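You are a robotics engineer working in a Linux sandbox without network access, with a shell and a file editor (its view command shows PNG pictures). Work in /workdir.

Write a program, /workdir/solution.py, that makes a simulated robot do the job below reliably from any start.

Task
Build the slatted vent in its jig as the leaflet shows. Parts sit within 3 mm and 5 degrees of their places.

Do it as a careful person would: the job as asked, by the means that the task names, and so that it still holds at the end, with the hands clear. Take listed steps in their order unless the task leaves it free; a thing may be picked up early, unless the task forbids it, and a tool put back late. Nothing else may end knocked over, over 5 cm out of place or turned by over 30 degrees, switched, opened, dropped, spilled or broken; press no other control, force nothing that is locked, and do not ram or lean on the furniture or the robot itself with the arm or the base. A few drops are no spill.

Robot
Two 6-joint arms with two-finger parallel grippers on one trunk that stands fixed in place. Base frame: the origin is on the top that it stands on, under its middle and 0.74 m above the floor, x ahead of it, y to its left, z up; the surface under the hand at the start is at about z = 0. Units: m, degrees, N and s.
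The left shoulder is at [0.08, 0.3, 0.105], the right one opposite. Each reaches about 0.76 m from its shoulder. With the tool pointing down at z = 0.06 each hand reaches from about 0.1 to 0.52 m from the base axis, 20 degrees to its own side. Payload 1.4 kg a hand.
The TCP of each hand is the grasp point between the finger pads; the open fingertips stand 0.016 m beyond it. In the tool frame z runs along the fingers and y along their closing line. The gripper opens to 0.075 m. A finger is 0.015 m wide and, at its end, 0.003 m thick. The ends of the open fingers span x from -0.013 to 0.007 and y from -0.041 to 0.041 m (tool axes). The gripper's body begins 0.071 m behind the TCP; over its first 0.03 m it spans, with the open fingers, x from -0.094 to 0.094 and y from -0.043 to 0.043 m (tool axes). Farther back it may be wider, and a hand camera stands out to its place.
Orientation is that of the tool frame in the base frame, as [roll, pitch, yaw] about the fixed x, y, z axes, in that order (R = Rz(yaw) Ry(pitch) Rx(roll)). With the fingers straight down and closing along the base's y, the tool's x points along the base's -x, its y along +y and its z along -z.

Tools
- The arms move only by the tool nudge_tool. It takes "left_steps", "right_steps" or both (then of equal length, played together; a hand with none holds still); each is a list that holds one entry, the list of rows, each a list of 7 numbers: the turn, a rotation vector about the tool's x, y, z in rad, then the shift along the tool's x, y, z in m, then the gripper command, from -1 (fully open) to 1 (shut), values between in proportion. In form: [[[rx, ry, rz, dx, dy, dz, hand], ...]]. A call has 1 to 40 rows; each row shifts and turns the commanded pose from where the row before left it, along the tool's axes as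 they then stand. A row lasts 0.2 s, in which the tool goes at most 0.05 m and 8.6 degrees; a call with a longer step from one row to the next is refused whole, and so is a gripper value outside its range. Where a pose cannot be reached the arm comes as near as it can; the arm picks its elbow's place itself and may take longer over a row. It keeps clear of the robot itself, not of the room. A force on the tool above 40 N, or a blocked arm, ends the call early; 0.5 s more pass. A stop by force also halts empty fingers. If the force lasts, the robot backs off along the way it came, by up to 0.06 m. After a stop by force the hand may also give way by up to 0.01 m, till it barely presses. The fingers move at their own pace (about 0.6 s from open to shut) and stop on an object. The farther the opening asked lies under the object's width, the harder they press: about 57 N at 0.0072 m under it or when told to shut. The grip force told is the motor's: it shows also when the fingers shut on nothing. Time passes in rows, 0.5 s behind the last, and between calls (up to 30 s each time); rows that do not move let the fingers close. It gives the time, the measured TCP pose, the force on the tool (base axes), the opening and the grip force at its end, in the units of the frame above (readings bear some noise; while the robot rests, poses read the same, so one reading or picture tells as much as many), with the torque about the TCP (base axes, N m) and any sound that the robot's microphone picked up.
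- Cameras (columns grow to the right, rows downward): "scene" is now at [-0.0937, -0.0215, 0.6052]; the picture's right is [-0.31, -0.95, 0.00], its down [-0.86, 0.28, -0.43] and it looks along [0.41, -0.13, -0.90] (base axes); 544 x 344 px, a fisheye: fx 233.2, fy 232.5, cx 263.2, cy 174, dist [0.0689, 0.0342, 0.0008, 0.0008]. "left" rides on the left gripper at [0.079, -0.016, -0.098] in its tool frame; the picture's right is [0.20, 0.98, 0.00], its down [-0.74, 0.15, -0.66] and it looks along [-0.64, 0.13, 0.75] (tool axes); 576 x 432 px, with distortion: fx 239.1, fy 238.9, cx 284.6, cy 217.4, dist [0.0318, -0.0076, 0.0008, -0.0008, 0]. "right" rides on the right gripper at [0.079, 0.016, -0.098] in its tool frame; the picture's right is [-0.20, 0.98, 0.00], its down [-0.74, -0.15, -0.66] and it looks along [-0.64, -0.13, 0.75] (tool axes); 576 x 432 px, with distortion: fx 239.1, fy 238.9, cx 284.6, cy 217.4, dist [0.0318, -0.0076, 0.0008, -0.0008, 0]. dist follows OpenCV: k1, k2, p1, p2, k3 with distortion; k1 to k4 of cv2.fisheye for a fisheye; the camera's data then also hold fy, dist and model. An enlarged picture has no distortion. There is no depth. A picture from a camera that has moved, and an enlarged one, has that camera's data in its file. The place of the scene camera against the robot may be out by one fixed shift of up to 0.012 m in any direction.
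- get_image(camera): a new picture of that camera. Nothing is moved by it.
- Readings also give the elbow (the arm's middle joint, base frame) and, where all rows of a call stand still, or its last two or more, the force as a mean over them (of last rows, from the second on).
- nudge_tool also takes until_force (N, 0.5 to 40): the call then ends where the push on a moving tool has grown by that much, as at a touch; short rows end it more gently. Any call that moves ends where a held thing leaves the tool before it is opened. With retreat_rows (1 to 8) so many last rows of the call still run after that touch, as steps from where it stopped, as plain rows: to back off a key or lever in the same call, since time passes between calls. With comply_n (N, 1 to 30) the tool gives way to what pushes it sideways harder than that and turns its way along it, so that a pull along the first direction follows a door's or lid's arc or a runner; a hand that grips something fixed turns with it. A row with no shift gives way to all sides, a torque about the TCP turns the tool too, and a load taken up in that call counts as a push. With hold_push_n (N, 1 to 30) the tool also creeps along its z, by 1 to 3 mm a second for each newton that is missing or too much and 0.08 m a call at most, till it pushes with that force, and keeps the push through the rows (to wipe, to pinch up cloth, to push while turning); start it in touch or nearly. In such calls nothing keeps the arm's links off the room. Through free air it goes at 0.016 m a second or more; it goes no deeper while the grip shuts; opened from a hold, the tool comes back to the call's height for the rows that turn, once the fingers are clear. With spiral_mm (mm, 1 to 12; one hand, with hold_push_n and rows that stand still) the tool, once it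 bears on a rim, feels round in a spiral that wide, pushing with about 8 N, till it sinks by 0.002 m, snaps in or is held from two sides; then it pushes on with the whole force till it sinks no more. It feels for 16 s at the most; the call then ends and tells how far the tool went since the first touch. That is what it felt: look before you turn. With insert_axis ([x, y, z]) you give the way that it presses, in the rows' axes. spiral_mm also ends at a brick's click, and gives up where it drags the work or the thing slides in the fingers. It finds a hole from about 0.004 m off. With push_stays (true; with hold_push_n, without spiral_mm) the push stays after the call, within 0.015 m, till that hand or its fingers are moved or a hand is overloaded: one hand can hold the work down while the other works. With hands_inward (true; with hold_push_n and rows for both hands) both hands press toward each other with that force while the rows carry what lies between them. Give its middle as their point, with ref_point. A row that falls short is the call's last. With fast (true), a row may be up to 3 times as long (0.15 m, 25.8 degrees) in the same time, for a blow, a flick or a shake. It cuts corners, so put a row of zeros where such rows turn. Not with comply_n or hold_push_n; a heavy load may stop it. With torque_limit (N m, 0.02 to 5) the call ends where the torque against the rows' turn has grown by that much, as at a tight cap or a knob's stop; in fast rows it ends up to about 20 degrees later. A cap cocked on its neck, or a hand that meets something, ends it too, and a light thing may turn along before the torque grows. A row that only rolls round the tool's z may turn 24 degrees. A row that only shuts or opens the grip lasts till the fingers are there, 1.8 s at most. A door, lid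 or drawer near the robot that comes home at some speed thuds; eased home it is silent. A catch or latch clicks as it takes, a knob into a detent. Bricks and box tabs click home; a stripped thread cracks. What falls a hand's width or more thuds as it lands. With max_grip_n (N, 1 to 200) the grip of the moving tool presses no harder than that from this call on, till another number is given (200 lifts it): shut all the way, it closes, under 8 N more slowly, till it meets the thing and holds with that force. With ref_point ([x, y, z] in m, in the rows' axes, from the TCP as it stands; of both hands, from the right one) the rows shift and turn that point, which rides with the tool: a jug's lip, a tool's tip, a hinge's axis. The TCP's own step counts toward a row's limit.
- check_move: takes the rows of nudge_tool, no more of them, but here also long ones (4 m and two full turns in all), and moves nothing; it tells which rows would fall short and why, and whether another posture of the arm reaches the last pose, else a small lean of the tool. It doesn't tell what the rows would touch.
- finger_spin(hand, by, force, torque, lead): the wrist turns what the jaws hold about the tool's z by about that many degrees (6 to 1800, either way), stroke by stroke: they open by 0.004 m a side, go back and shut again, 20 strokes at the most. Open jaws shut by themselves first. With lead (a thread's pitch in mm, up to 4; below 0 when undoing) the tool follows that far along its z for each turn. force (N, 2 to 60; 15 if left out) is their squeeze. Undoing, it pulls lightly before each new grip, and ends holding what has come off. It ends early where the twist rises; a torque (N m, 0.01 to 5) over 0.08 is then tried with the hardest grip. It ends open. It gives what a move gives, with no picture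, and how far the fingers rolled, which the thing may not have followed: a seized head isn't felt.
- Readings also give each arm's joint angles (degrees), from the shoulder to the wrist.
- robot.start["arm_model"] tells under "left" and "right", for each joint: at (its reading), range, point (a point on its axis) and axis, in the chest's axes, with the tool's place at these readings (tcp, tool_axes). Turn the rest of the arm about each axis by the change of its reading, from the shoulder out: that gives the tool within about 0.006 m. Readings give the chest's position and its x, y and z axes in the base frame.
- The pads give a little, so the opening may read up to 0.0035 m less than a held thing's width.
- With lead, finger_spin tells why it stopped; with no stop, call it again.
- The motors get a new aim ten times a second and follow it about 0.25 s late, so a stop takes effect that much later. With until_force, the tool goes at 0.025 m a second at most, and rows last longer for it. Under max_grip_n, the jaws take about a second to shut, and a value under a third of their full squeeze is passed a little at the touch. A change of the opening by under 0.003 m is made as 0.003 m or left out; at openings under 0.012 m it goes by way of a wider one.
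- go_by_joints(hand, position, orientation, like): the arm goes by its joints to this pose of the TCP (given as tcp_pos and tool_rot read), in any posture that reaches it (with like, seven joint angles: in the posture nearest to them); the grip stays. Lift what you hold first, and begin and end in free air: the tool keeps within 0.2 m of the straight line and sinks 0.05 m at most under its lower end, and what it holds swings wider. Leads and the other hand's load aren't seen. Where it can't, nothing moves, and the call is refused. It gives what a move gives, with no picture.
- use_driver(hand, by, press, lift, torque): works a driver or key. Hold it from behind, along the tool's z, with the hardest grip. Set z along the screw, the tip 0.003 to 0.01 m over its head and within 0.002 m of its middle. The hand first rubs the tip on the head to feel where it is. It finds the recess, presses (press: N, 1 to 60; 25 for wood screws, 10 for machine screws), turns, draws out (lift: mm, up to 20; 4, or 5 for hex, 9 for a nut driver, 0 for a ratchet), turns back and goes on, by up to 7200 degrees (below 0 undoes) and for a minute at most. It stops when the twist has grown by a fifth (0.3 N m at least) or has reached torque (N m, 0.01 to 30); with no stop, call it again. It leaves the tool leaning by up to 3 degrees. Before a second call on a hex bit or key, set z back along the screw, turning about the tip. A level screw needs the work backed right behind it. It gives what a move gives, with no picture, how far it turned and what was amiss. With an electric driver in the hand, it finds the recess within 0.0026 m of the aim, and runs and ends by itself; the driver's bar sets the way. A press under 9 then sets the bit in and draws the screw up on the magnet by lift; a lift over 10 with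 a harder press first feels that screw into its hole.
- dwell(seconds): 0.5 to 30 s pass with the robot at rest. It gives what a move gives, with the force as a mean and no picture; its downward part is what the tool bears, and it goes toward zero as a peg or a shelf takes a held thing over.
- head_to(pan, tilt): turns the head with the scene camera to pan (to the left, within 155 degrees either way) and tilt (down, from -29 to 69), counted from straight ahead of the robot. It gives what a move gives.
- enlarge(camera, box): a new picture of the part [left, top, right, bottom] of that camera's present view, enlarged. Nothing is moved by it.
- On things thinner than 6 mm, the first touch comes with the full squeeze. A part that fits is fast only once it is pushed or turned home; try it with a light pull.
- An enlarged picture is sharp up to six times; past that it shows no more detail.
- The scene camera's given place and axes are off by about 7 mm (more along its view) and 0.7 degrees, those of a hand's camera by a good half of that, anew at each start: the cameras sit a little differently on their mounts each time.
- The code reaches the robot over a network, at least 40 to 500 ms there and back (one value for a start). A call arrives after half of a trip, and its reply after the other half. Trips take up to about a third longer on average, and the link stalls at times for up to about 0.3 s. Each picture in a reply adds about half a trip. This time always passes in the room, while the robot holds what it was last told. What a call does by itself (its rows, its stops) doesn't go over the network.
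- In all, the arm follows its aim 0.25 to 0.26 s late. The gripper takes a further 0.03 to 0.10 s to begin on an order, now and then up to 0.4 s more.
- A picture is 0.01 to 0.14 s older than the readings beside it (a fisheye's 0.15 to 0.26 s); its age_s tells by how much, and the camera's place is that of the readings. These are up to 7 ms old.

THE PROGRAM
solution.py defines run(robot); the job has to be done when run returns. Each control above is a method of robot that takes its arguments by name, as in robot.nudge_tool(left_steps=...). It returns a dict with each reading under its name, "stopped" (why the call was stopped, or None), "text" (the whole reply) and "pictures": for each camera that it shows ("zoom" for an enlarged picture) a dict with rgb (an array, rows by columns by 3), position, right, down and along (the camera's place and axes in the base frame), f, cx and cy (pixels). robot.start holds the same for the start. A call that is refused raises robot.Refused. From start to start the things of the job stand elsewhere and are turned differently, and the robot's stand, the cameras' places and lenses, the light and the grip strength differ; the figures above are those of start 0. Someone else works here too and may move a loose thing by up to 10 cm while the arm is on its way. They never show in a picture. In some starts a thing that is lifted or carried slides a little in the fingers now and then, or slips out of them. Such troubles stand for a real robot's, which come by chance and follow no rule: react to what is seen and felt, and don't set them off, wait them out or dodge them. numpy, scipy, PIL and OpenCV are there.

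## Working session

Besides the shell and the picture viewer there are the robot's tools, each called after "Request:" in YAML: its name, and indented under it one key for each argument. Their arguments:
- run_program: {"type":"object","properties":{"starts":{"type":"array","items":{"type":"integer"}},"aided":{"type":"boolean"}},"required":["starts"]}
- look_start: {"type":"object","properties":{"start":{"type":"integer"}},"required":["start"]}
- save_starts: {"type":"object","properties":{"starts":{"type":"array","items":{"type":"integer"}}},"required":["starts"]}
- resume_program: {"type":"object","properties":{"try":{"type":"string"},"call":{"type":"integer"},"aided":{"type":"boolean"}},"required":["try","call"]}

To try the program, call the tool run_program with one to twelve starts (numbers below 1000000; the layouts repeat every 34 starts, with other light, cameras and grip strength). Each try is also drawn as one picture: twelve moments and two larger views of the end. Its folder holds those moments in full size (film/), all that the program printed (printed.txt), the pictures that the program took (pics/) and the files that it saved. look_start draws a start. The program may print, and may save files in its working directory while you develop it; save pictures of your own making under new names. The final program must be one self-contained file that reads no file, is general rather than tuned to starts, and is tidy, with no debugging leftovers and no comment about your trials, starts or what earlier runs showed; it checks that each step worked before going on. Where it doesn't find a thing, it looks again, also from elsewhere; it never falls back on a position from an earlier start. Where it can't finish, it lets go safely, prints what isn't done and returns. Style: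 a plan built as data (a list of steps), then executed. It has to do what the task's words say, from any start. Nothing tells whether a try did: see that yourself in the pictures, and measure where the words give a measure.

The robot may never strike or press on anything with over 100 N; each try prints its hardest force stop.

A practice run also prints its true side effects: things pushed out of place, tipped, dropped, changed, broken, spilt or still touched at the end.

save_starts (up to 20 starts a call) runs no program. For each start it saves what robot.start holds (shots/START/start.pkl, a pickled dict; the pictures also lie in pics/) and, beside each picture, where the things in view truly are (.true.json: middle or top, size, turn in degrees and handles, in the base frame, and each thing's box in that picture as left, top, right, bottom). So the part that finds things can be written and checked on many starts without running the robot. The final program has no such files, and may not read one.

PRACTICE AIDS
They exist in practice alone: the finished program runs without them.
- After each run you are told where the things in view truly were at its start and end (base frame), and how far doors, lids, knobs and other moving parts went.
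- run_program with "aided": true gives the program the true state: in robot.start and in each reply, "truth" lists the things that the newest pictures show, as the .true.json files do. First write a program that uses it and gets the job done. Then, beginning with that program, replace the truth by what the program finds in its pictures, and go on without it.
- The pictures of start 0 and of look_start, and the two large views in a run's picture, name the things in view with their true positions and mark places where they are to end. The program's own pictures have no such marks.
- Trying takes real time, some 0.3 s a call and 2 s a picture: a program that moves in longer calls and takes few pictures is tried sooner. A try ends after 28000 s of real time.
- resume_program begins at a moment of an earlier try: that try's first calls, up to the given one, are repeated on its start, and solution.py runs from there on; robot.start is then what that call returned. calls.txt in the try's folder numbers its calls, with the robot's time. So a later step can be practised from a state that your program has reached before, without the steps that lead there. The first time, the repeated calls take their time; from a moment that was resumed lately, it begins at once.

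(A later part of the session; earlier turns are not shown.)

```bash
cd /workdir; cat src/e_arm.py src/d_kin.py
```

```text
# ---------------------------------------------------------------- one arm

class Setback(Exception):
    """A move or a check did not go as planned."""


class Arm:
    """An arm, with what has been learnt of its sag and of the errors of its readings.

    The readings are off by two angles a joint (a lasting one and one that changes with posture) and by
    a shift of the base. A Kalman filter takes these from the hand camera's fits.
    """

    ERROR_SPREAD = np.r_[np.full(6, 2.0 * DEG), np.full(6, 0.3 * DEG), np.array([10, 10, 2]) * MM]
    BACKLASH = np.array([0.12, 0.08, 0.08, 0.08, 0.1, 0.06]) * DEG
    FRICTION = np.array([0.35, 1.2, 0.7, 0.6, 0.6, 0.6]) * DEG
    PARKED = np.array([115, 12, 92, 62, 0, 0]) * DEG
    ALL = np.ones(6, bool)
    FINE = np.array([True, False, False, True, True, True])
    SHOULDER = np.array([False, True, False, False, False, False])

    def __init__(self, robot, hand):
        self.robot, self.hand = robot, hand
        self.parked = self.PARKED * ([1, 1, 1, 1, 1, 1] if hand == "left" else [-1, 1, 1, 1, 1, 1])
        self.errors, self.error_cov = np.zeros(15), np.diag(self.ERROR_SPREAD ** 2)
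        self.sag = np.zeros(6)
        read = self._pose_in(robot.start)
        self.joints = solve_joints(hand, read)
        self.command, self.in_step = self.joints.copy(), False
        self.asked_opening = FULL_OPENING
        self.tool = Frame(read)
        self.camera = Frame(inv(read) @ camera_pose(robot.start["pictures"][hand]), self.tool, spread((3, 3, 5), 0.5))
        self.fingers = [Body("finger", shape, pose(), self.tool, exact=False) for shape in FINGERS[hand]]
        self.links = [Body("link", shape, pose(), exact=False) for shape in LINK_SHAPES]
        rigid = [PALM, camera_shape(self.camera.T)]
        self.bodies = self.fingers + self.links + [Body("hand", shape, pose(), self.tool, exact=False) for shape in rigid]
        self.held, self.way_back, self.rigid = None, None, rigid
        skins = [shape.points[::2] for shape in FINGERS[hand] + rigid]
        self.skin = np.vstack(skins)
        self.skin_spread = np.repeat([[0, -0.5, 0], [0, 0.5, 0], [0, 0, 0], [0, 0, 0]], list(map(len, skins)), axis=0)
        self.skin_margin = 2 * MM + 0.035 * np.linalg.norm(self.skin - FINGERTIP, axis=1)
        self._take(robot.start)

    # -- where the arm truly is

    def _pose_in(self, reply):
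        angles = reply[self.hand + "_tool_rot"]
        return pose(reply[self.hand + "_tcp_pos"], Rotation.from_euler("xyz", angles, degrees=True).as_matrix())

    def _take(self, reply):
        self.opening = reply[self.hand + "_width"]
        for finger, side in zip(self.fingers, (-1, 1)):
            finger.T = pose((0, side * self.opening / 2, 0))
        self._track(self._pose_in(reply))

    def _track(self, read):
        joints = solve_joints(self.hand, read)
        kept = np.ones(15)
        kept[6:12] = np.exp(-np.linalg.norm(joints - self.joints) / (90 * DEG))
        self.errors *= kept
        self.error_cov = self.error_cov * np.outer(kept, kept) + np.diag((1 - kept ** 2) * self.ERROR_SPREAD ** 2)
        self.joints = joints
        self._place_bodies()

    def _place_bodies(self):
        self.tool.T = self.pose_at(self.joints)
        for body, T in zip(self.links, link_poses(self.hand, self.joints + self.offsets)):
            body.T = T
        turns = jacobian_of(self.hand, self.joints + self.offsets)
        self._effect = np.c_[turns, turns, np.r_[self.tool.T[:3, :3].T, np.zeros((3, 3))]]
        self.tool.cov = (self._effect @ self.error_cov @ self._effect.T + (turns * self.BACKLASH ** 2) @ turns.T
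                         + spread(0.3, 0.05))
        self._expected = self.tool.T.copy(), self.tool.cov.copy()

    @property
    def offsets(self):
        return self.errors[:6] + self.errors[6:12]

    def pose_at(self, joints):
        """The tool's true pose when the joints read as given."""
        return shifted(tool_pose(self.hand, joints + self.offsets), self.errors[12:])

    def joints_for(self, T):
        """What the joints read when the tool is truly at T."""
        return solve_joints(self.hand, shifted(T, -self.errors[12:])) - self.offsets

    def learn(self):
        """Takes over the pose and covariance that a fit has left in the tool's frame."""
        T, cov = self._expected
        gain = self.error_cov @ self._effect.T @ np.linalg.inv(cov)
        self.errors += gain @ step_between(T, self.tool.T)
        self.error_cov -= gain @ (cov - self.tool.cov) @ gain.T
        self.errors[6:12] += self.joints_for(self.tool.T) - self.joints
        self._place_bodies()

    def view(self):
        return View(self.robot.get_image(camera=self.hand)["pictures"][self.hand], self.camera)

    def plain_view(self):
        """A view from the hand's camera without the distortion of its lens."""
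        picture = self.robot.enlarge(camera=self.hand, box=[0, 0, *self.robot.start["pictures"][self.hand]["rgb"].shape[1::-1]])
        return View(picture["pictures"]["zoom"], self.camera)

    def calibrate_camera(self):
        """Finds how the camera sits on the hand from the look of the fingers at three openings."""
        for finger in self.fingers:
            finger.exact = True
        for opening in (FULL_OPENING, 0.04, 0.016):
            self.set_opening(opening)
            Fit([self.view()], self.fingers, self.bodies, [self.camera]).run((16, 6), search=True).keep()
        for finger in self.fingers:
            finger.exact = False

    def clearance(self, joints, opening, obstacles):
        """How far hand and arm keep from the obstacles at these readings, beyond their safety margins."""
        *links, tool = [shifted(T, self.errors[12:]) for T in link_poses(self.hand, joints + self.offsets)]
        skin = apply(tool, self.skin + self.skin_spread * opening)
        hand = obstacles.distances(skin) - self.skin_margin
        arm = obstacles.distances(np.vstack([apply(links[k], LINK_SHAPES[k].points) for k in (2, 3)])) - 8 * MM
        return min(hand.min(), arm.min(), self.gap_to_itself(joints, skin) if joints[2] > 130 * DEG else np.inf)

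    def gap_to_itself(self, joints, points):
        """How far some points keep from this arm's own shoulder and upper arm."""
        links = [Body("link", shape, T) for shape, T in zip(LINK_SHAPES[:2], link_poses(self.hand, joints))]
        return Obstacles(links).distances(points, floor=False).min()

    def gap_to(self, other, T, opening, other_opening):
        """How far this hand keeps from the other one, whose tool is at T in this tool's frame."""
        points = apply(T, other.skin + other.skin_spread * other_opening)
        fingers = [shape.depth(points - (0, side * opening / 2, 0)) for shape, side in zip(FINGERS[self.hand], (-1, 1))]
        return (np.min(fingers + [shape.depth(points) for shape in self.rigid], axis=0) - other.skin_margin).min()

    @property
    def is_parked(self):
        return np.abs(self.joints - self.parked).max() < 6 * DEG

    @property
    def has_load(self):
        return self.held is not None and self.opening > self.held.shape.size_in(self.held.grips[0])[1] - 4 * MM

    # -- moving

    def send(self, commands):
        """Commands the given joint angles, one set to a row."""
        grip = float(np.clip(1 - 2 * self.asked_opening / FULL_OPENING, -1, 1))
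        rows, last = [], self.command
        for joints in np.clip(commands, JOINT_LOW, JOINT_HIGH):
            A, B = tool_pose(self.hand, last), tool_pose(self.hand, joints)
            count = int((np.array(apart(A, B)) / (0.048, 8.4 * DEG)).max()) + 1
            poses = [blend(A, B, k / count) for k in range(count + 1)]
            rows += [[*np.roll(step_between(P, Q), 3).tolist(), grip] for P, Q in zip(poses, poses[1:])]
            last = joints
        for first in range(0, len(rows), 40):
            reply = self.robot.nudge_tool(**{self.hand + "_steps": [rows[first:first + 40]]})
            self._take(reply)
            if reply["stopped"]:
                self.command, self.in_step = self.joints - self.sag, False
                raise Setback(f"the {self.hand} arm was stopped ({reply['stopped']})")
        self.command = last

    def _ramp(self, path, pace, friction=FRICTION):
        """Commands that lead through the given readings, ahead by each joint's friction; pace is m a row."""
        path = np.array([self.joints] + list(path))
        lengths = [max(np.linalg.norm(self.pose_at(a)[:3, 3] - self.pose_at(b)[:3, 3]), 0.2 * np.abs(a - b).max())
                   for a, b in zip(path, path[1:])]
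        marks = np.r_[0, np.cumsum(lengths)]
        share = np.linspace(0, 1, int(1.2 * marks[-1] / pace) + 2)
        along = marks[-1] * (share - 0.25 * np.sin(2 * np.pi * share) / (2 * np.pi))
        aims = np.array([np.interp(along, marks, column) for column in path.T]).T
        way, commands = np.zeros(6), []
        for before, aim in zip(aims, aims[1:]):
            way = np.clip(way + (aim - before) / (0.3 * DEG), -1, 1)
            commands.append(aim - self.sag + way * friction)
        return commands

    def follow(self, path, pace):
        """Keeps close to a path, as is needed among or against other things."""
        commands = self._ramp(path, pace)
        self.send(commands + commands[-1:] * 2 + [path[-1] - self.sag])

    def ease(self, T):
        """Takes the load off the hand and moves it a little towards T; it may end too low, but hardly too high."""
        self.relax()
        commands = self._ramp(self.line(T), 0.002, self.FRICTION * np.where(self.SHOULDER, 0.5, 1))
        self.send(commands + commands[-1:])

    def go(self, path, pace=0.025):
        """Goes along a path through free air, and settles on its end."""
        self.settle(path[-1], self.ALL, self._ramp(path[:-1] + [path[-1] - DEG], pace))

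    def settle(self, joints, free, lead_in=None):
        """Brings the free joints onto the given readings, always from below, for so they stop most evenly."""
        commands = [np.where(free, joints - self.sag + way * self.FRICTION + back * DEG, self.command)
                    for way, back in ((-1, -1), (-1, -1), (1, -0.5), (1, 0), (1, 0), (0, 0))]
        self.send(lead_in + commands[1:] if lead_in else commands)
        trust = np.where(self.FINE, 0.3, 0.6) if lead_in else 0.7 * free
        self.sag += trust * np.clip(self.joints - joints, -DEG, DEG)

    def line(self, T, start=None):
        """The joint readings along a straight way of the tool to T."""
        start = self.tool.T if start is None else start
        count = int(np.ceil(apart(start, T)[0] / 0.012)) + 1
        return [self.joints_for(blend(start, T, (k + 1) / count)) for k in range(count)]

    def relax(self):
        """Commands the joints to stay where they are, so that the hand no longer presses."""
        self.send([self.joints - self.sag] * 2)

    def landing(self, T, points, free):
        """The readings that bring the tool's given points nearest over their places at T, with the free joints alone."""
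        wanted = apply(T, points)

        def misses(change):
            there = self.pose_at(self.joints + change * free)
            gaps = apply(there, points) - wanted
            level = gaps[:, 2].mean()
            return np.r_[(gaps * (1, 1, 0.12)).ravel() / np.sqrt(len(points)), level,
                         0.01 * step_between(there, T)[3:], 1e-3 * change] / MM

        joints = self.joints + least_squares(misses, np.zeros(6), method="lm", x_scale=DEG, xtol=1e-4).x * free
        return joints, np.linalg.norm((apply(self.pose_at(joints), points) - wanted)[:, :2], axis=1).max()

    def aim(self, look, tool, points, tolerance):
        """Steers by sight till the shoulder alone would bring the hand to tool(); gives its reading there."""
        for turns_left in range(5, -1, -1):
            look()
            joints, miss = self.landing(tool(), points(), self.SHOULDER)
            if miss < tolerance or not turns_left:
                return joints[1]
            self.settle(self.landing(tool(), points(), self.SHOULDER | self.FINE)[0], self.FINE)

    def lower(self, shoulder, pace=0.003):
        """Lowers the tool with the shoulder joint alone, towards the given reading."""
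        start = max(self.command[1], self.joints[1] - self.sag[1] + self.FRICTION[1])
        count = int(abs(shoulder - self.joints[1]) * self.lever(self.joints) / pace) + 2
        angles = np.linspace(start, start + shoulder - self.joints[1], count)
        self.send([np.where(self.SHOULDER, angle, self.command) for angle in np.r_[angles, angles[-1], angles[-1]]])

    def lever(self, joints):
        """How far the tool sinks for each radian of the shoulder joint."""
        return -self.pose_at(joints)[2, :3] @ jacobian_of(self.hand, joints + self.offsets)[:3, 1]

    def raised(self, joints, height):
        """The readings after the shoulder alone has raised the tool by about that height."""
        return joints - self.SHOULDER * height / self.lever(joints)

    def wiggle(self, joints, size):
        """Swings the wrist about the given readings, by up to that many degrees beyond its friction."""
        phase = np.linspace(0, 1, 25)[:, None]
        swing = np.sqrt(np.sin(np.pi * phase).clip(0)) * np.sin(2 * np.pi * phase * [0, 0, 0, 4, 5, 3])
        middle = np.where(self.FINE, joints - self.sag, self.command)
        self.send(middle + swing * (self.FRICTION + size * DEG))

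    def set_opening(self, opening):
        self.asked_opening = min(opening, FULL_OPENING)
        self.send([self.command] * 3)

    def fall_in_step(self):
        """Shakes the friction out of the joints, so that they read as they are commanded."""
        swing = np.array([0.8, 1.8, 1.3, 1.2, 1.2, 1.1]) * DEG
        self.send([self.command + swing * (-1) ** k * (1.3 - k / 22) for k in range(24)] + [self.command] * 3)
        self.command, self.sag, self.in_step = self.joints.copy(), np.zeros(6), True


# ---------------------------------------------------------------- the arm's geometry

ARM_BASE = {"left": np.array([0.06, 0.3, 0.105]), "right": np.array([0.06, -0.3, 0.105])}
LINKS = np.array([[0, 0, 0], [0.02, 0, 0], [0, 0, 0.264], [-0.06, 0, 0.245], [0, 0, 0.074], [0, 0, 0]])
ELBOW_KINK = np.arctan2(LINKS[3, 0], LINKS[3, 2])
JOINT_AXES = np.eye(3)[[2, 1, 1, 1, 0, 2]]
WRIST_TO_TCP = np.array([0.044, 0, 0.1663])
JOINT_LOW = np.array([-148, -88, 2, -88, -88, -118]) * DEG
JOINT_HIGH = np.array([148, 118, 175, 88, 88, 118]) * DEG


def link_poses(hand, joints):
    """The frames of the six links and of the tool."""
    T, frames = pose(ARM_BASE[hand]), []
    for link, axis, angle in zip(LINKS, JOINT_AXES, joints):
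        T = T @ pose(link, turn(axis * angle))
        frames.append(T)
    return frames + [T @ pose(WRIST_TO_TCP)]


def tool_pose(hand, joints):
    return link_poses(hand, joints)[-1]


def jacobian_of(hand, joints):
    """The tool's step, in its own axes, for a turn of each joint."""
    *links, tool = link_poses(hand, joints)
    axes = np.array([link[:3, :3] @ axis for link, axis in zip(links, JOINT_AXES)])
    levers = tool[:3, 3] - np.array([link[:3, 3] for link in links])
    return np.c_[np.cross(axes, levers) @ tool[:3, :3], axes @ tool[:3, :3]].T


def room_of(joints):
    """How far the joints are from their nearest limit (rad); a nearly straight elbow counts as one."""
    bend = joints[2] + ELBOW_KINK
    return min((joints - JOINT_LOW).min(), (JOINT_HIGH - joints).min(), (bend - 20 * DEG) / 3)


def solve_joints(hand, T):
    """The elbow-up joint angles for a tool pose; out of reach, the elbow is straight."""
    wrist = T[:3, 3] - T[:3, :3] @ WRIST_TO_TCP - ARM_BASE[hand]
    swing = np.arctan2(wrist[1], wrist[0])
    R = turn((0, 0, -swing)) @ T[:3, :3]
    pitch = np.arctan2(R[0, 2], R[2, 2]) % (2 * np.pi)
    side = -np.arcsin(np.clip(R[1, 2], -1, 1))
    roll = np.arctan2(R[1, 0], R[1, 1])
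    out = np.hypot(*wrist[:2]) - LINKS[1, 0] - LINKS[4, 2] * np.sin(pitch)
    up = wrist[2] - LINKS[4, 2] * np.cos(pitch)
    upper, fore = LINKS[2, 2], np.linalg.norm(LINKS[3])
    cosine = (out ** 2 + up ** 2 - upper ** 2 - fore ** 2) / (2 * upper * fore)
    bend = np.arccos(np.clip(cosine, -1, 1))
    shoulder = np.arctan2(out, up) - np.arctan2(fore * np.sin(bend), upper + fore * np.cos(bend))
    elbow = bend - ELBOW_KINK
    return np.array([swing, shoulder, elbow, pitch - shoulder - elbow, side, roll])


def pointing_down(position, heading, lean=0.0, side=0.0):
    """A tool pose: the camera looks along the heading, and the fingers lean ahead and aside (degrees)."""
    return pose(position) @ rot("z", heading) @ rot("x", side) @ rot("y", 180 - lean)
```

```bash
cd /workdir; cat src/h_bench.py; cat /tmp/g.sh; cat /tmp/ph.py; ls runs
```

```text
# ---------------------------------------------------------------- what is known of the bench

class Bench:
    """The fixtures, the loose and the seated parts, and the looks that keep their poses true."""

    HEAD_ANGLES = ((0, 57), (-12, 62), (12, 52))
    SURVEY_STRIPS = (-0.52, -0.18, 0.1, 0.4)
    CLEARLY_ABSENT, CLEARLY_THERE = -4, 3

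    def __init__(self, robot, arms):
        self.robot, self.arms = robot, arms
        self.fixtures = [Body("stand", shape, pose(), exact=False) for shape in STAND]
        self.loose, self.seated, self.mistaken = [], {}, []
        self.jig = self.scene = self.lens = None
        self.has_changed = False

    def things(self, but=None):
        return [thing for thing in self.fixtures + self.loose + list(self.seated.values()) if thing is not but]

    def bodies(self, but=None):
        return self.things(but) + [body for arm in self.arms for body in arm.bodies + [arm.held] if body]

    def missing(self, kind):
        return kind.count - sum(getattr(body, "kind", None) is kind for body in self.bodies())

    def misses_any(self):
        return any(self.missing(kind) > 0 for kind in KIT)

    def forget(self, part):
        """Notes that a loose part is not where it was thought to be."""
        self.loose.remove(part)
        part.attach(None, part.cov)
        self.mistaken.append(part)

    def doubt(self, parts):
        """Forgets these parts, and all others on the bench that could have been taken for them."""
        for part in parts:
            self.forget(part)
        self.loose = [part for part in self.loose
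                      if part.parent or all(part.shape.colour != other.shape.colour for other in parts)]

    def seat(self, step):
        """Where the step's part belongs, given how the parts that take it have come to lie."""
        home = self.jig.T @ step.home
        if not step.anchors:
            return home
        planned = np.array([apply(self.jig.T, point) for _, point in step.anchors])
        actual = np.array([apply(self.seated[host].world @ inv(STEPS[host].home), point) for host, point in step.anchors])
        (a, b), (c, d) = (planned[-1] - planned[0])[:2], (actual[-1] - actual[0])[:2]
        twist = rot("z", np.arctan2(a * d - b * c, a * c + b * d) / DEG)
        return pose(actual.mean(0) * (1, 1, 0)) @ twist @ pose(-planned.mean(0) * (1, 1, 0)) @ home

    def way_out(self, step):
        return self.jig.T[:3, :3] @ step.way_out

    def is_home(self, step):
        part = self.seated.get(step.name)
        return part is not None and part.stand_out < (3 if part.presses < 3 else 4.5) * MM

    def headroom(self, part):
        """How far a part can safely be raised, in view of the shelves."""
        shelves, points = [body for body in self.fixtures if body.name == "shelf"], apply(part.world, part.shape.points)
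        is_beneath = Obstacles(shelves).distances(points * (1, 1, 0) + SHELF_UNDERSIDE * UP, floor=False).min() < 0.012
        return SHELF_UNDERSIDE - 0.02 - points[:, 2].max() if is_beneath else np.inf

    def free_places(self, kind):
        """The poses at which the kind's holder, if it has one, can take a part."""
        places = [fixture.T @ place for holder in HOLDERS for fixture in self.fixtures for place in holder.places
                  if holder.kind is kind and fixture.name == holder.name]
        return [T for T in places if all(apart(T, part.world)[0] > 0.015 for part in self.loose)]

    def presence(self, part, views):
        """How much better the views are explained with the part than without it."""
        others, around = self.bodies(but=part), [thing for thing in self.things(but=part) if thing.exact]
        return (Fit(views, around + [part], others + [part], []).run((3,)).evidence()
                - Fit(views, around, others, []).run((3,)).evidence())

    # -- with the scene camera

    def zoom(self, points, margin=0.0):
        """An enlarged scene view that holds the given points."""
        points = (points[:, None] + box(both(margin), both(margin), [0])).reshape(-1, 3)
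        pixels = project(self.lens, apply(inv(self.scene.T), points))
        size = np.array(self.lens["rgb"].shape[1::-1])
        low = np.clip(pixels.min(0), 0, size - 20)
        high = np.clip(pixels.max(0), low + 20, size)
        picture = self.robot.enlarge(camera="scene", box=[int(edge) for edge in (*low, *high)])
        return View(picture["pictures"]["zoom"], self.scene)

    def _overview(self):
        views = [self.zoom(box((0.12, 0.6), (y - 0.19, y + 0.19), (0, 0.05))) for y in self.SURVEY_STRIPS]
        return Survey(views, self.mistaken, self.jig)

    def find_jig(self):
        """Turns the head to the bench, from one angle after another till it finds the jig."""
        for pan, tilt in self.HEAD_ANGLES:
            self.robot.head_to(pan=pan, tilt=tilt)
            self.robot.dwell(seconds=0.5)
            self.lens = self.robot.get_image(camera="scene")["pictures"]["scene"]
            self.scene = Frame(camera_pose(self.lens), cov=spread((6, 6, 8), 0.8))
            survey = self._overview()
            found = survey.find_fixture("jig", JIG, [], camera=self.scene)
            if found:
                self.jig = survey.jig = found[0]
                self.scene.cov = spread(0.3, 0.03)
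                found += [Body("shelf", shape, pose(), self.jig, exact=False) for shape in SHELVES]
                self.fixtures += [body for body in found + [survey.find_leaflet()] if body]
                return self.find_missing(survey, may_have_fallen=False)
        raise Setback("the jig is not to be seen")

    def survey(self):
        """Looks over the whole bench: forgets the parts that have gone, and searches for them."""
        survey = self._overview()
        self.has_changed = False
        self.loose = [part for part in self.loose if part.parent or self._still_there(survey, part)]
        self.find_missing(survey)

    def _still_there(self, survey, part):
        fit = Fit(survey.views, [part], self.bodies(), [part]).run((6, 4))
        fit.undo()
        return fit.support()[0] > 0.36 and survey.filling(part, self.things(but=part)) > 0.6

    def find_missing(self, survey, may_have_fallen=True):
        """Searches a survey for the holders and the parts whose places are not known."""
        def find(kinds):
            while part := survey.find_part([kind for kind in kinds if self.missing(kind) > 0], self.bodies(), may_have_fallen):
                self.loose.append(part)

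        for colour in ("pine", "green"):
            find([kind for kind in KIT if kind.shape.colour == colour and kind is not DOWEL])
        for holder in HOLDERS:
            self._find_holder(survey, holder)
            find([holder.kind])

    def _find_holder(self, survey, holder):
        fixture = next((body for body in self.fixtures if body.name == holder.name), None)
        if fixture is None:
            found = survey.find_fixture(holder.name, holder.shape, self.bodies(), holder) or []
            self.fixtures += found[:1]
            parts = found[1:]
        elif self.missing(holder.kind) > 0:
            views = [self.zoom(fixture.corners(), 0.02)]
            parts = [Part(holder.kind, inv(fixture.T) @ T, fixture) for T in self.free_places(holder.kind)]
            parts = [part for part in parts if self.presence(part, views) > self.CLEARLY_THERE]
        else:
            parts = []
        for part in parts[:self.missing(holder.kind)]:
            part.cov = spread((0.4, 0.3, 0.05), (0.8, 0.8 if part.kind is DOWEL else 0.05, 0.2))
            self.loose.append(part)

    def _frame_survey(self):
        return Survey([self.zoom(apply(self.jig.T, box(both(0.12), both(0.19), (0, 0.08))))], [], self.jig)

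    def check_frame(self):
        """Forgets the seated parts that have left their seats."""
        survey, parts = self._frame_survey(), list(self.seated.values())
        Fit(survey.views, [self.jig] + parts, self.bodies(), [self.scene] + parts).run((5, 3))
        for name, part in list(self.seated.items()):
            if (self.presence(part, survey.views) < 3 * self.CLEARLY_ABSENT
                    or survey.colour_seen(part, self.bodies(but=part), 1) < 0.15):
                print(f"The {name} has left its seat.")
                del self.seated[name]

    def find_in_seat(self, step, least):
        """Counts a missing part as seated if its colour shows in the step's guides, and its presence is above `least`."""
        if step.name not in self.seated and self.missing(step.kind) > 0:
            part = Part(step.kind, shifted(self.seat(step), self.way_out(step) * 0.8))
            if (self._fit_in_guides(part, step, [self.zoom(part.corners(), 0.04)]) > least
                    and self._frame_survey().colour_seen(part, self.bodies(), 1) > 0.6):
                self.seated[step.name] = part

    def _fit_in_guides(self, part, step, views):
        """Fits a part somewhere between where it is thought to be and the step's seat; gives its presence there."""
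        home, axis = self.seat(step), unit(self.way_out(step))
        home = min((home @ twin for twin in step.kind.twins), key=lambda T: apart(T, part.T)[1])
        farthest = max((part.T[:3, 3] - home[:3, 3]) @ axis, 0)
        length, width, _ = part.shape.high
        hanging = [rot(about, sign * min(3 * MM / half / DEG, 10)) for about, half in (("y", length), ("x", width))
                   for sign in (-1, 1)]
        guesses = ([part.T] + [shifted(home, axis * out) for out in np.arange(0, farthest + 2 * MM, 4 * MM)]
                   + [shifted(home @ tilt, axis * 3 * MM) for tilt in hanging if step.nestle.any()])
        bodies, scores = self.bodies(but=part) + [part], []
        for T in guesses:
            part.T, part.cov = T, spread(0.7, 0.5)
            Fit(views, [part], bodies, [part]).run((5, 3))
            scores.append((self.presence(part, views), part.T))
        presence, part.T = max(scores, key=lambda entry: entry[0])
        part.cov, part.stand_out = spread(0.3, 0.15), ((part.corners() - apply(home, part.shape.corners)) @ axis).max()
        return presence

    # -- with a hand's camera

    def look(self, arm, near=None):
        """Fits the hand's pose, what it holds and the things round it; the scene camera helps at the points `near`."""
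        views, bodies, eye = [arm.view()], self.bodies(), arm.camera.world[:3, 3]
        offered = [other.held for other in self.arms if other.held and other.held.is_adrift]
        watched = [thing for thing in self.things() + offered if thing.exact
                   and np.linalg.norm(thing.corners() - eye, axis=1).min() < 0.4]
        adrift = [thing for thing in watched if getattr(thing, "is_adrift", False)]
        doubt = np.sqrt(np.trace(arm.tool.cov[:3, :3])) / 0.12 + np.sqrt(np.trace(arm.tool.cov[3:, 3:]))
        reach = int(np.clip(2.5 * doubt * views[0].lens["f"], 12, 50))
        Fit(views, [thing for thing in watched if thing not in adrift], bodies, [arm.tool]).run((reach, 6), search=True)
        if near is not None:
            views.append(self.zoom(near, 0.035))
        for part in adrift:
            Fit(views, [part], bodies, [part]).run((20, 6), search=True)
        held = [arm.held] if arm.held else []
        if held:
            self._follow_load(arm.held, views, bodies)
        movable = [thing for thing in watched if thing is not self.jig] + held + [self.scene] * (len(views) - 1)
        fit = Fit(views, watched + held, bodies, [arm.tool] + movable).run((5, 3))
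        arm.tool.cov = fit.cov_of(arm.tool)
        arm.learn()
        for part in self.loose:
            support, count = fit.support(part)
            if part.parent is None and count >= 40 and support < 0.3 and not part.was_missed:
                self.has_changed = part.was_missed = True
        return fit

    def survey_by_hand(self, arm):
        self.find_missing(Survey([arm.plain_view()], self.mistaken, self.jig))

    @staticmethod
    def _follow_load(part, views, bodies):
        """Puts a held part where it was gripped or last slid to, unless the views clearly show a new slide."""
        def evidence_at(T):
            part.T = T
            return Fit(views, [part], bodies, [part]).run((5,)).evidence()

        evidence, grip = max(((evidence_at(T), T) for T in part.grips), key=lambda entry: entry[0])
        cov, sideways = part.cov, min(5, part.shape.high[0] / MM / 2)
        part.T, part.cov = grip, cov + spread_from(pose(-FINGERTIP) @ grip, spread((sideways, 0, 5), (0, 4, 0)))
        slid = Fit(views, [part], bodies, [part]).run((24, 8, 5), search=True)
        if slid.support()[0] > 0.38 and slid.evidence() > evidence + 0.1 * abs(evidence) + 3:
            grip = step_pose(step_between(pose(), part.T @ inv(grip)) * (1, 0, 1, 0, 1, 0)) @ grip
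            part.grips[1:] = [grip]
        part.T, part.cov = grip, cov

    def watch_load(self, arm, near=None):
        """Looks, and makes sure that the part is still in the fingers."""
        if not arm.has_load:
            raise Setback(f"the {arm.held.name} has slipped out")
        return self.look(arm, near)

    @staticmethod
    def take(arm, part):
        """Notes that the fingers have closed on the part, which puts it midway between their pads."""
        part.attach(arm.tool, None)
        normal = max(part.T[:3, 1:3].T, key=lambda axis: abs(axis[1]))
        square = pose(FINGERTIP) @ pose(rotation=turn(np.cross(normal, (0, np.sign(normal[1]), 0)))) @ pose(-FINGERTIP)
        part.T = square @ part.T
        part.T[1, 3] = 0
        lengthwise = np.clip(part.shape.high[0] / MM / 70, 0.8, 1.6)
        doubt = spread((lengthwise, 0.3, 0.7), (0.4, 0.6, 0.3))
        part.cov = spread_from(pose(-FINGERTIP) @ part.T, doubt)
        part.grips, part.is_adrift, arm.held = [part.T], False, part

    def check_seated(self, arm, step):
        """Makes sure that a part which has been let go is in its seat, and finds how far it still stands out."""
        part = self.seated[step.name]
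        released = part.T
        part.T = min((self.seat(step) @ twin for twin in step.kind.twins), key=lambda T: apart(T, released)[1])
        part.cov = spread(0.7, 0.5)
        views = self.look(arm, part.corners()).views
        part.T = released
        if self._fit_in_guides(part, step, views) < self.CLEARLY_ABSENT:
            del self.seated[step.name]
            raise Setback(f"the {step.name} is not in its seat")
g() { awk -v a=$2 -v b=$3 '$1>=a && $1<=b' runs/$1/log.txt | grep -v " settle\|DRIFT${4:+\\|$4}" | sed 's/look \(.\) inn \[[^]]*\] sup [0-9./]* /\1 /; s/others \[[^]]*\]//; s/^ *\([0-9]*\) *[0-9]* */\1 /; s/  */ /g; s/\[ /[/g; s/n [0-9] miss \[[^]]*\]//; s/miss \[[^]]*\]//' | cut -c1-${W:-200}; }
import sys,re,glob
# compact push_home traces: seat vector before and after each look
for pat in sys.argv[2:]:
  for f in sorted(glob.glob(f'/workdir/runs/{pat}/log.txt')):
    cur=None; last=None; out=[]; on=False
    for l in open(f):
        if '==== STEP' in l: cur=l.split('STEP ')[1].split(' real')[0]
        if not cur or sys.argv[1] not in cur: continue
        m=re.search(r'seat \[([^|]*)\|([^\]]*)\]',l)
        if m:
            a=[float(x) for x in m.group(1).split()]; b=[float(x) for x in m.group(2).split()]
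            last='(%.0f %.0f %.1f|%.1f)'%(*a,b[1] if 'short' in cur else b[0])
            if on: out.append(last)
        if 'PUSH_HOME' in l: on=True; out.append(cur[0]+':'+last)
        if 'BACK_OUT' in l: on=False; out.append('BACK')
        if 'SEATED' in l: on=False; out.append('ok'+l.split(' out ')[1].split()[0])
        if 'SET_DOWN' in l: break
    print(f.split('/')[-2],' '.join(out)[:520])
001_start0
003_start0
004_start0
005_start0
006_start0
007_start0
007_start1
009_start2
010_start10
010_start11
010_start13
010_start16
010_start18
010_start4
011_start3
012_start3
013_start3
014_start3
015_start3
016_start2
016_start5
016_start6
016_start7
017_start2
017_start5
017_start6
018_start0
018_start1
018_start10
018_start12
018_start13
018_start14
018_start15
018_start16
018_start4
018_start6
018_start7
018_start8
019_start10
019_start3
020_start0
020_start1
020_start12
020_start14
020_start15
020_start16
020_start17
020_start18
020_start4
020_start6
020_start7
020_start9
021_start10
021_start11
021_start13
021_start16
021_start17
021_start18
021_start19
021_start2
021_start3
021_start4
021_start5
021_start8
022_start34
022_start35
022_start36
022_start37
022_start38
022_start39
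022_start40
022_start41
022_start42
022_start43
022_start44
022_start45
023_start34
023_start35
023_start36
023_start37
023_start38
023_start39
023_start40
023_start41
023_start42
023_start43
023_start44
023_start45
024_start35
024_start46
024_start47
024_start48
024_start49
024_start50
024_start51
024_start52
024_start53
024_start68
024_start70
024_start71
```

```bash
cd /workdir; python3 /tmp/ph.py "short facing" "024*" "022*"
```

```text
024_start35 l:(-0 -1 6.9|0.1) (1 -1 3.7|1.8) (2 -0 0.1|-0.1) ok-0.1
024_start46 l:(-0 -0 0.6|0.5) (0 1 -0.6|0.0) ok-0.2 r:(-1 -0 3.5|2.1) (-1 -0 5.3|0.1) (-0 -2 5.1|0.1) (-1 -2 6.1|-1.1) (2 -0 4.8|-0.5) (2 -2 5.3|0.2) (1 -1 4.1|-0.9) (1 -1 3.7|-1.4) (1 -1 3.1|-2.5) ok6.9 ok7.0 ok7.0 ok6.8 r:(-1 -0 5.2|0.4) (-1 -1 4.7|0.6) (-0 -0 -0.1|0.1) ok-0.3
024_start47 l:(-0 0 4.9|0.4) (0 0 5.3|0.2) (0 3 9.5|-0.4) BACK l:(-0 -0 4.4|0.8) (-0 1 1.8|-0.2) ok1.7 r:(-1 -1 4.9|0.8) (-1 -0 5.5|0.1) (-0 -1 3.5|2.4) (1 -1 0.5|0.1) ok0.3
024_start48 l:(0 1 6.7|-0.2) (2 1 6.0|-0.9) (1 -2 3.1|-0.9) (0 1 3.0|-2.2) (2 1 9.4|-0.8) BACK l:(0 -1 7.1|0.1) (0 -2 4.0|0.3) (1 2 8.7|-0.6) BACK l:(-0 -0 4.0|-0.2) (0 0 4.1|-0.3) (2 5 8.8|-0.8) BACK l:(-0 -1 3.9|0.1) (0 -0 3.8|-0.2) (2 4 8.8|-0.9) BACK
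024_start49 l:(-0 -0 4.8|0.0) (0 1 -0.4|-0.5) ok-0.5 r:(-0 -1 4.4|1.5) (0 -0 1.6|-0.3) ok-0.0
024_start50 
024_start51 BACK BACK l:(-1 -1 2.6|-0.3) (-0 0 0.6|-0.2) ok0.1 r:(-1 -1 5.0|1.2) (-1 -1 6.1|-0.8) (2 -1 6.4|-2.1) BACK r:(-0 -1 1.7|1.3) (-0 -1 0.2|-0.2) ok-0.1
024_start52 l:(-1 0 5.6|0.2) (-1 0 3.6|2.1) (1 1 1.2|0.2) ok0.5 BACK r:(-1 -0 4.7|0.7) (-1 -0 5.9|-0.7) (1 -1 3.9|-1.0) (-1 -1 0.4|-0.6) ok-0.4
024_start53 l:(-1 -0 5.1|0.1) (-0 0 3.2|2.1) (-0 1 5.0|-0.1) (-2 2 5.8|-0.4) (-0 1 5.1|3.3) BACK l:(-0 -1 6.3|0.3) (0 -1 6.0|-0.0) (-1 2 9.2|0.1) BACK l:(-0 1 4.9|0.6) (-0 1 5.6|-0.0) (-0 1 5.9|-0.1) (-1 1 5.2|0.6) (2 1 5.6|-0.9) (-1 2 5.9|-0.2) (1 -0 1.1|-0.6) ok0.3 r:(-0 -0 4.9|0.7) (-0 -0 5.8|-0.2) (-0 -1 -0.1|-0.2) ok-0.0
024_start68 l:(-0 -0 5.6|0.3) (-0 -0 4.5|0.1) (0 0 -0.5|-0.1) ok-0.0 r:(-1 0 4.5|0.9) (-1 -0 6.1|-0.7) (-0 -1 -0.3|0.1) ok-0.2
024_start70 l:(1 -0 5.7|-0.1) (1 -0 5.8|-0.2) (-1 0 0.1|-0.1) ok0.0 r:(-1 -0 4.3|1.4) (-1 -0 5.9|-0.3) (-0 -1 -0.1|-0.3) ok-0.3
024_start71 l:(-0 -0 0.3|0.4) (1 1 -0.8|0.0) ok-0.3 BACK r:(-0 -1 3.7|1.4) (0 -1 0.6|-0.4) ok0.1
022_start34 l:(0 -0 3.9|0.5) (1 0 -0.3|0.1) ok0.1 r:(-0 -1 3.2|1.1) (-0 -1 -0.1|-0.3) ok-0.2
022_start35 
022_start36 l:(-0 -0 5.9|-0.0) (-0 0 5.3|-0.6) (-1 1 0.3|0.3) ok0.6 BACK r:(-0 0 4.1|1.1) (-1 0 5.2|-0.4) (0 -1 -0.6|0.0) ok-0.5
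022_start37 l:(-0 -1 4.6|0.2) (0 -1 4.8|0.1) (0 0 -0.1|-0.1) ok0.3 r:(-0 -1 4.3|1.2) (-0 -1 5.6|-0.5) (1 -1 0.1|-0.5) ok-0.2
022_start38 l:(1 -0 5.8|0.2) (1 -0 5.6|-0.1) (-1 1 -0.1|0.3) ok0.3
022_start39 l:(1 2 6.9|0.3) (0 -1 0.5|-0.2) ok-0.3 r:(-1 -0 6.6|0.6) (-1 -0 5.2|-0.4) (-0 -1 0.1|-0.4) ok-0.4
022_start40 l:(-1 -0 5.9|0.4) (1 0 4.6|-0.8) (0 -0 2.1|-0.6) (-1 1 3.7|2.5) (0 -0 -0.8|0.5) ok0.1 r:(-0 -0 6.4|0.7) (-0 -0 4.5|-0.8) (1 -2 4.3|-0.8) (-0 -1 0.6|-1.0) ok-0.4
022_start41 l:(-1 -0 4.3|0.1) (-0 0 -1.4|-0.0) ok-0.5 r:(-1 -0 1.7|1.4) (0 -1 -0.2|-0.0) ok-0.0
022_start42 l:(-0 -1 2.5|0.2) (-0 -0 -0.1|-0.1) ok1.2 r:(-1 -0 3.8|1.0) (-0 -0 0.6|-0.1) ok-0.4
022_start43 l:(0 -0 3.5|0.1) (0 -0 -1.3|0.2) ok-0.0 r:(-1 -0 4.9|0.7) (-1 -0 5.6|-0.5) (0 -1 -0.4|0.1) ok-0.3
022_start44 l:(-0 0 5.5|0.4) (1 1 1.6|0.9) (1 1 0.4|-0.4) ok0.3 r:(-0 -0 4.7|1.1) (-1 -1 5.6|-0.2) (1 -1 -0.1|-0.4) ok-0.1
022_start45 l:(0 -0 3.9|-0.0) (0 -1 3.9|-0.2) (1 -0 3.2|-1.4) (-1 0 2.7|-2.7) (2 3 10.0|-1.0) BACK l:(-0 -1 3.9|-0.2) (0 1 -0.5|-0.1) ok0.7 r:(-1 -0 1.8|1.6) (-0 -1 0.3|-0.0) ok-0.0
```

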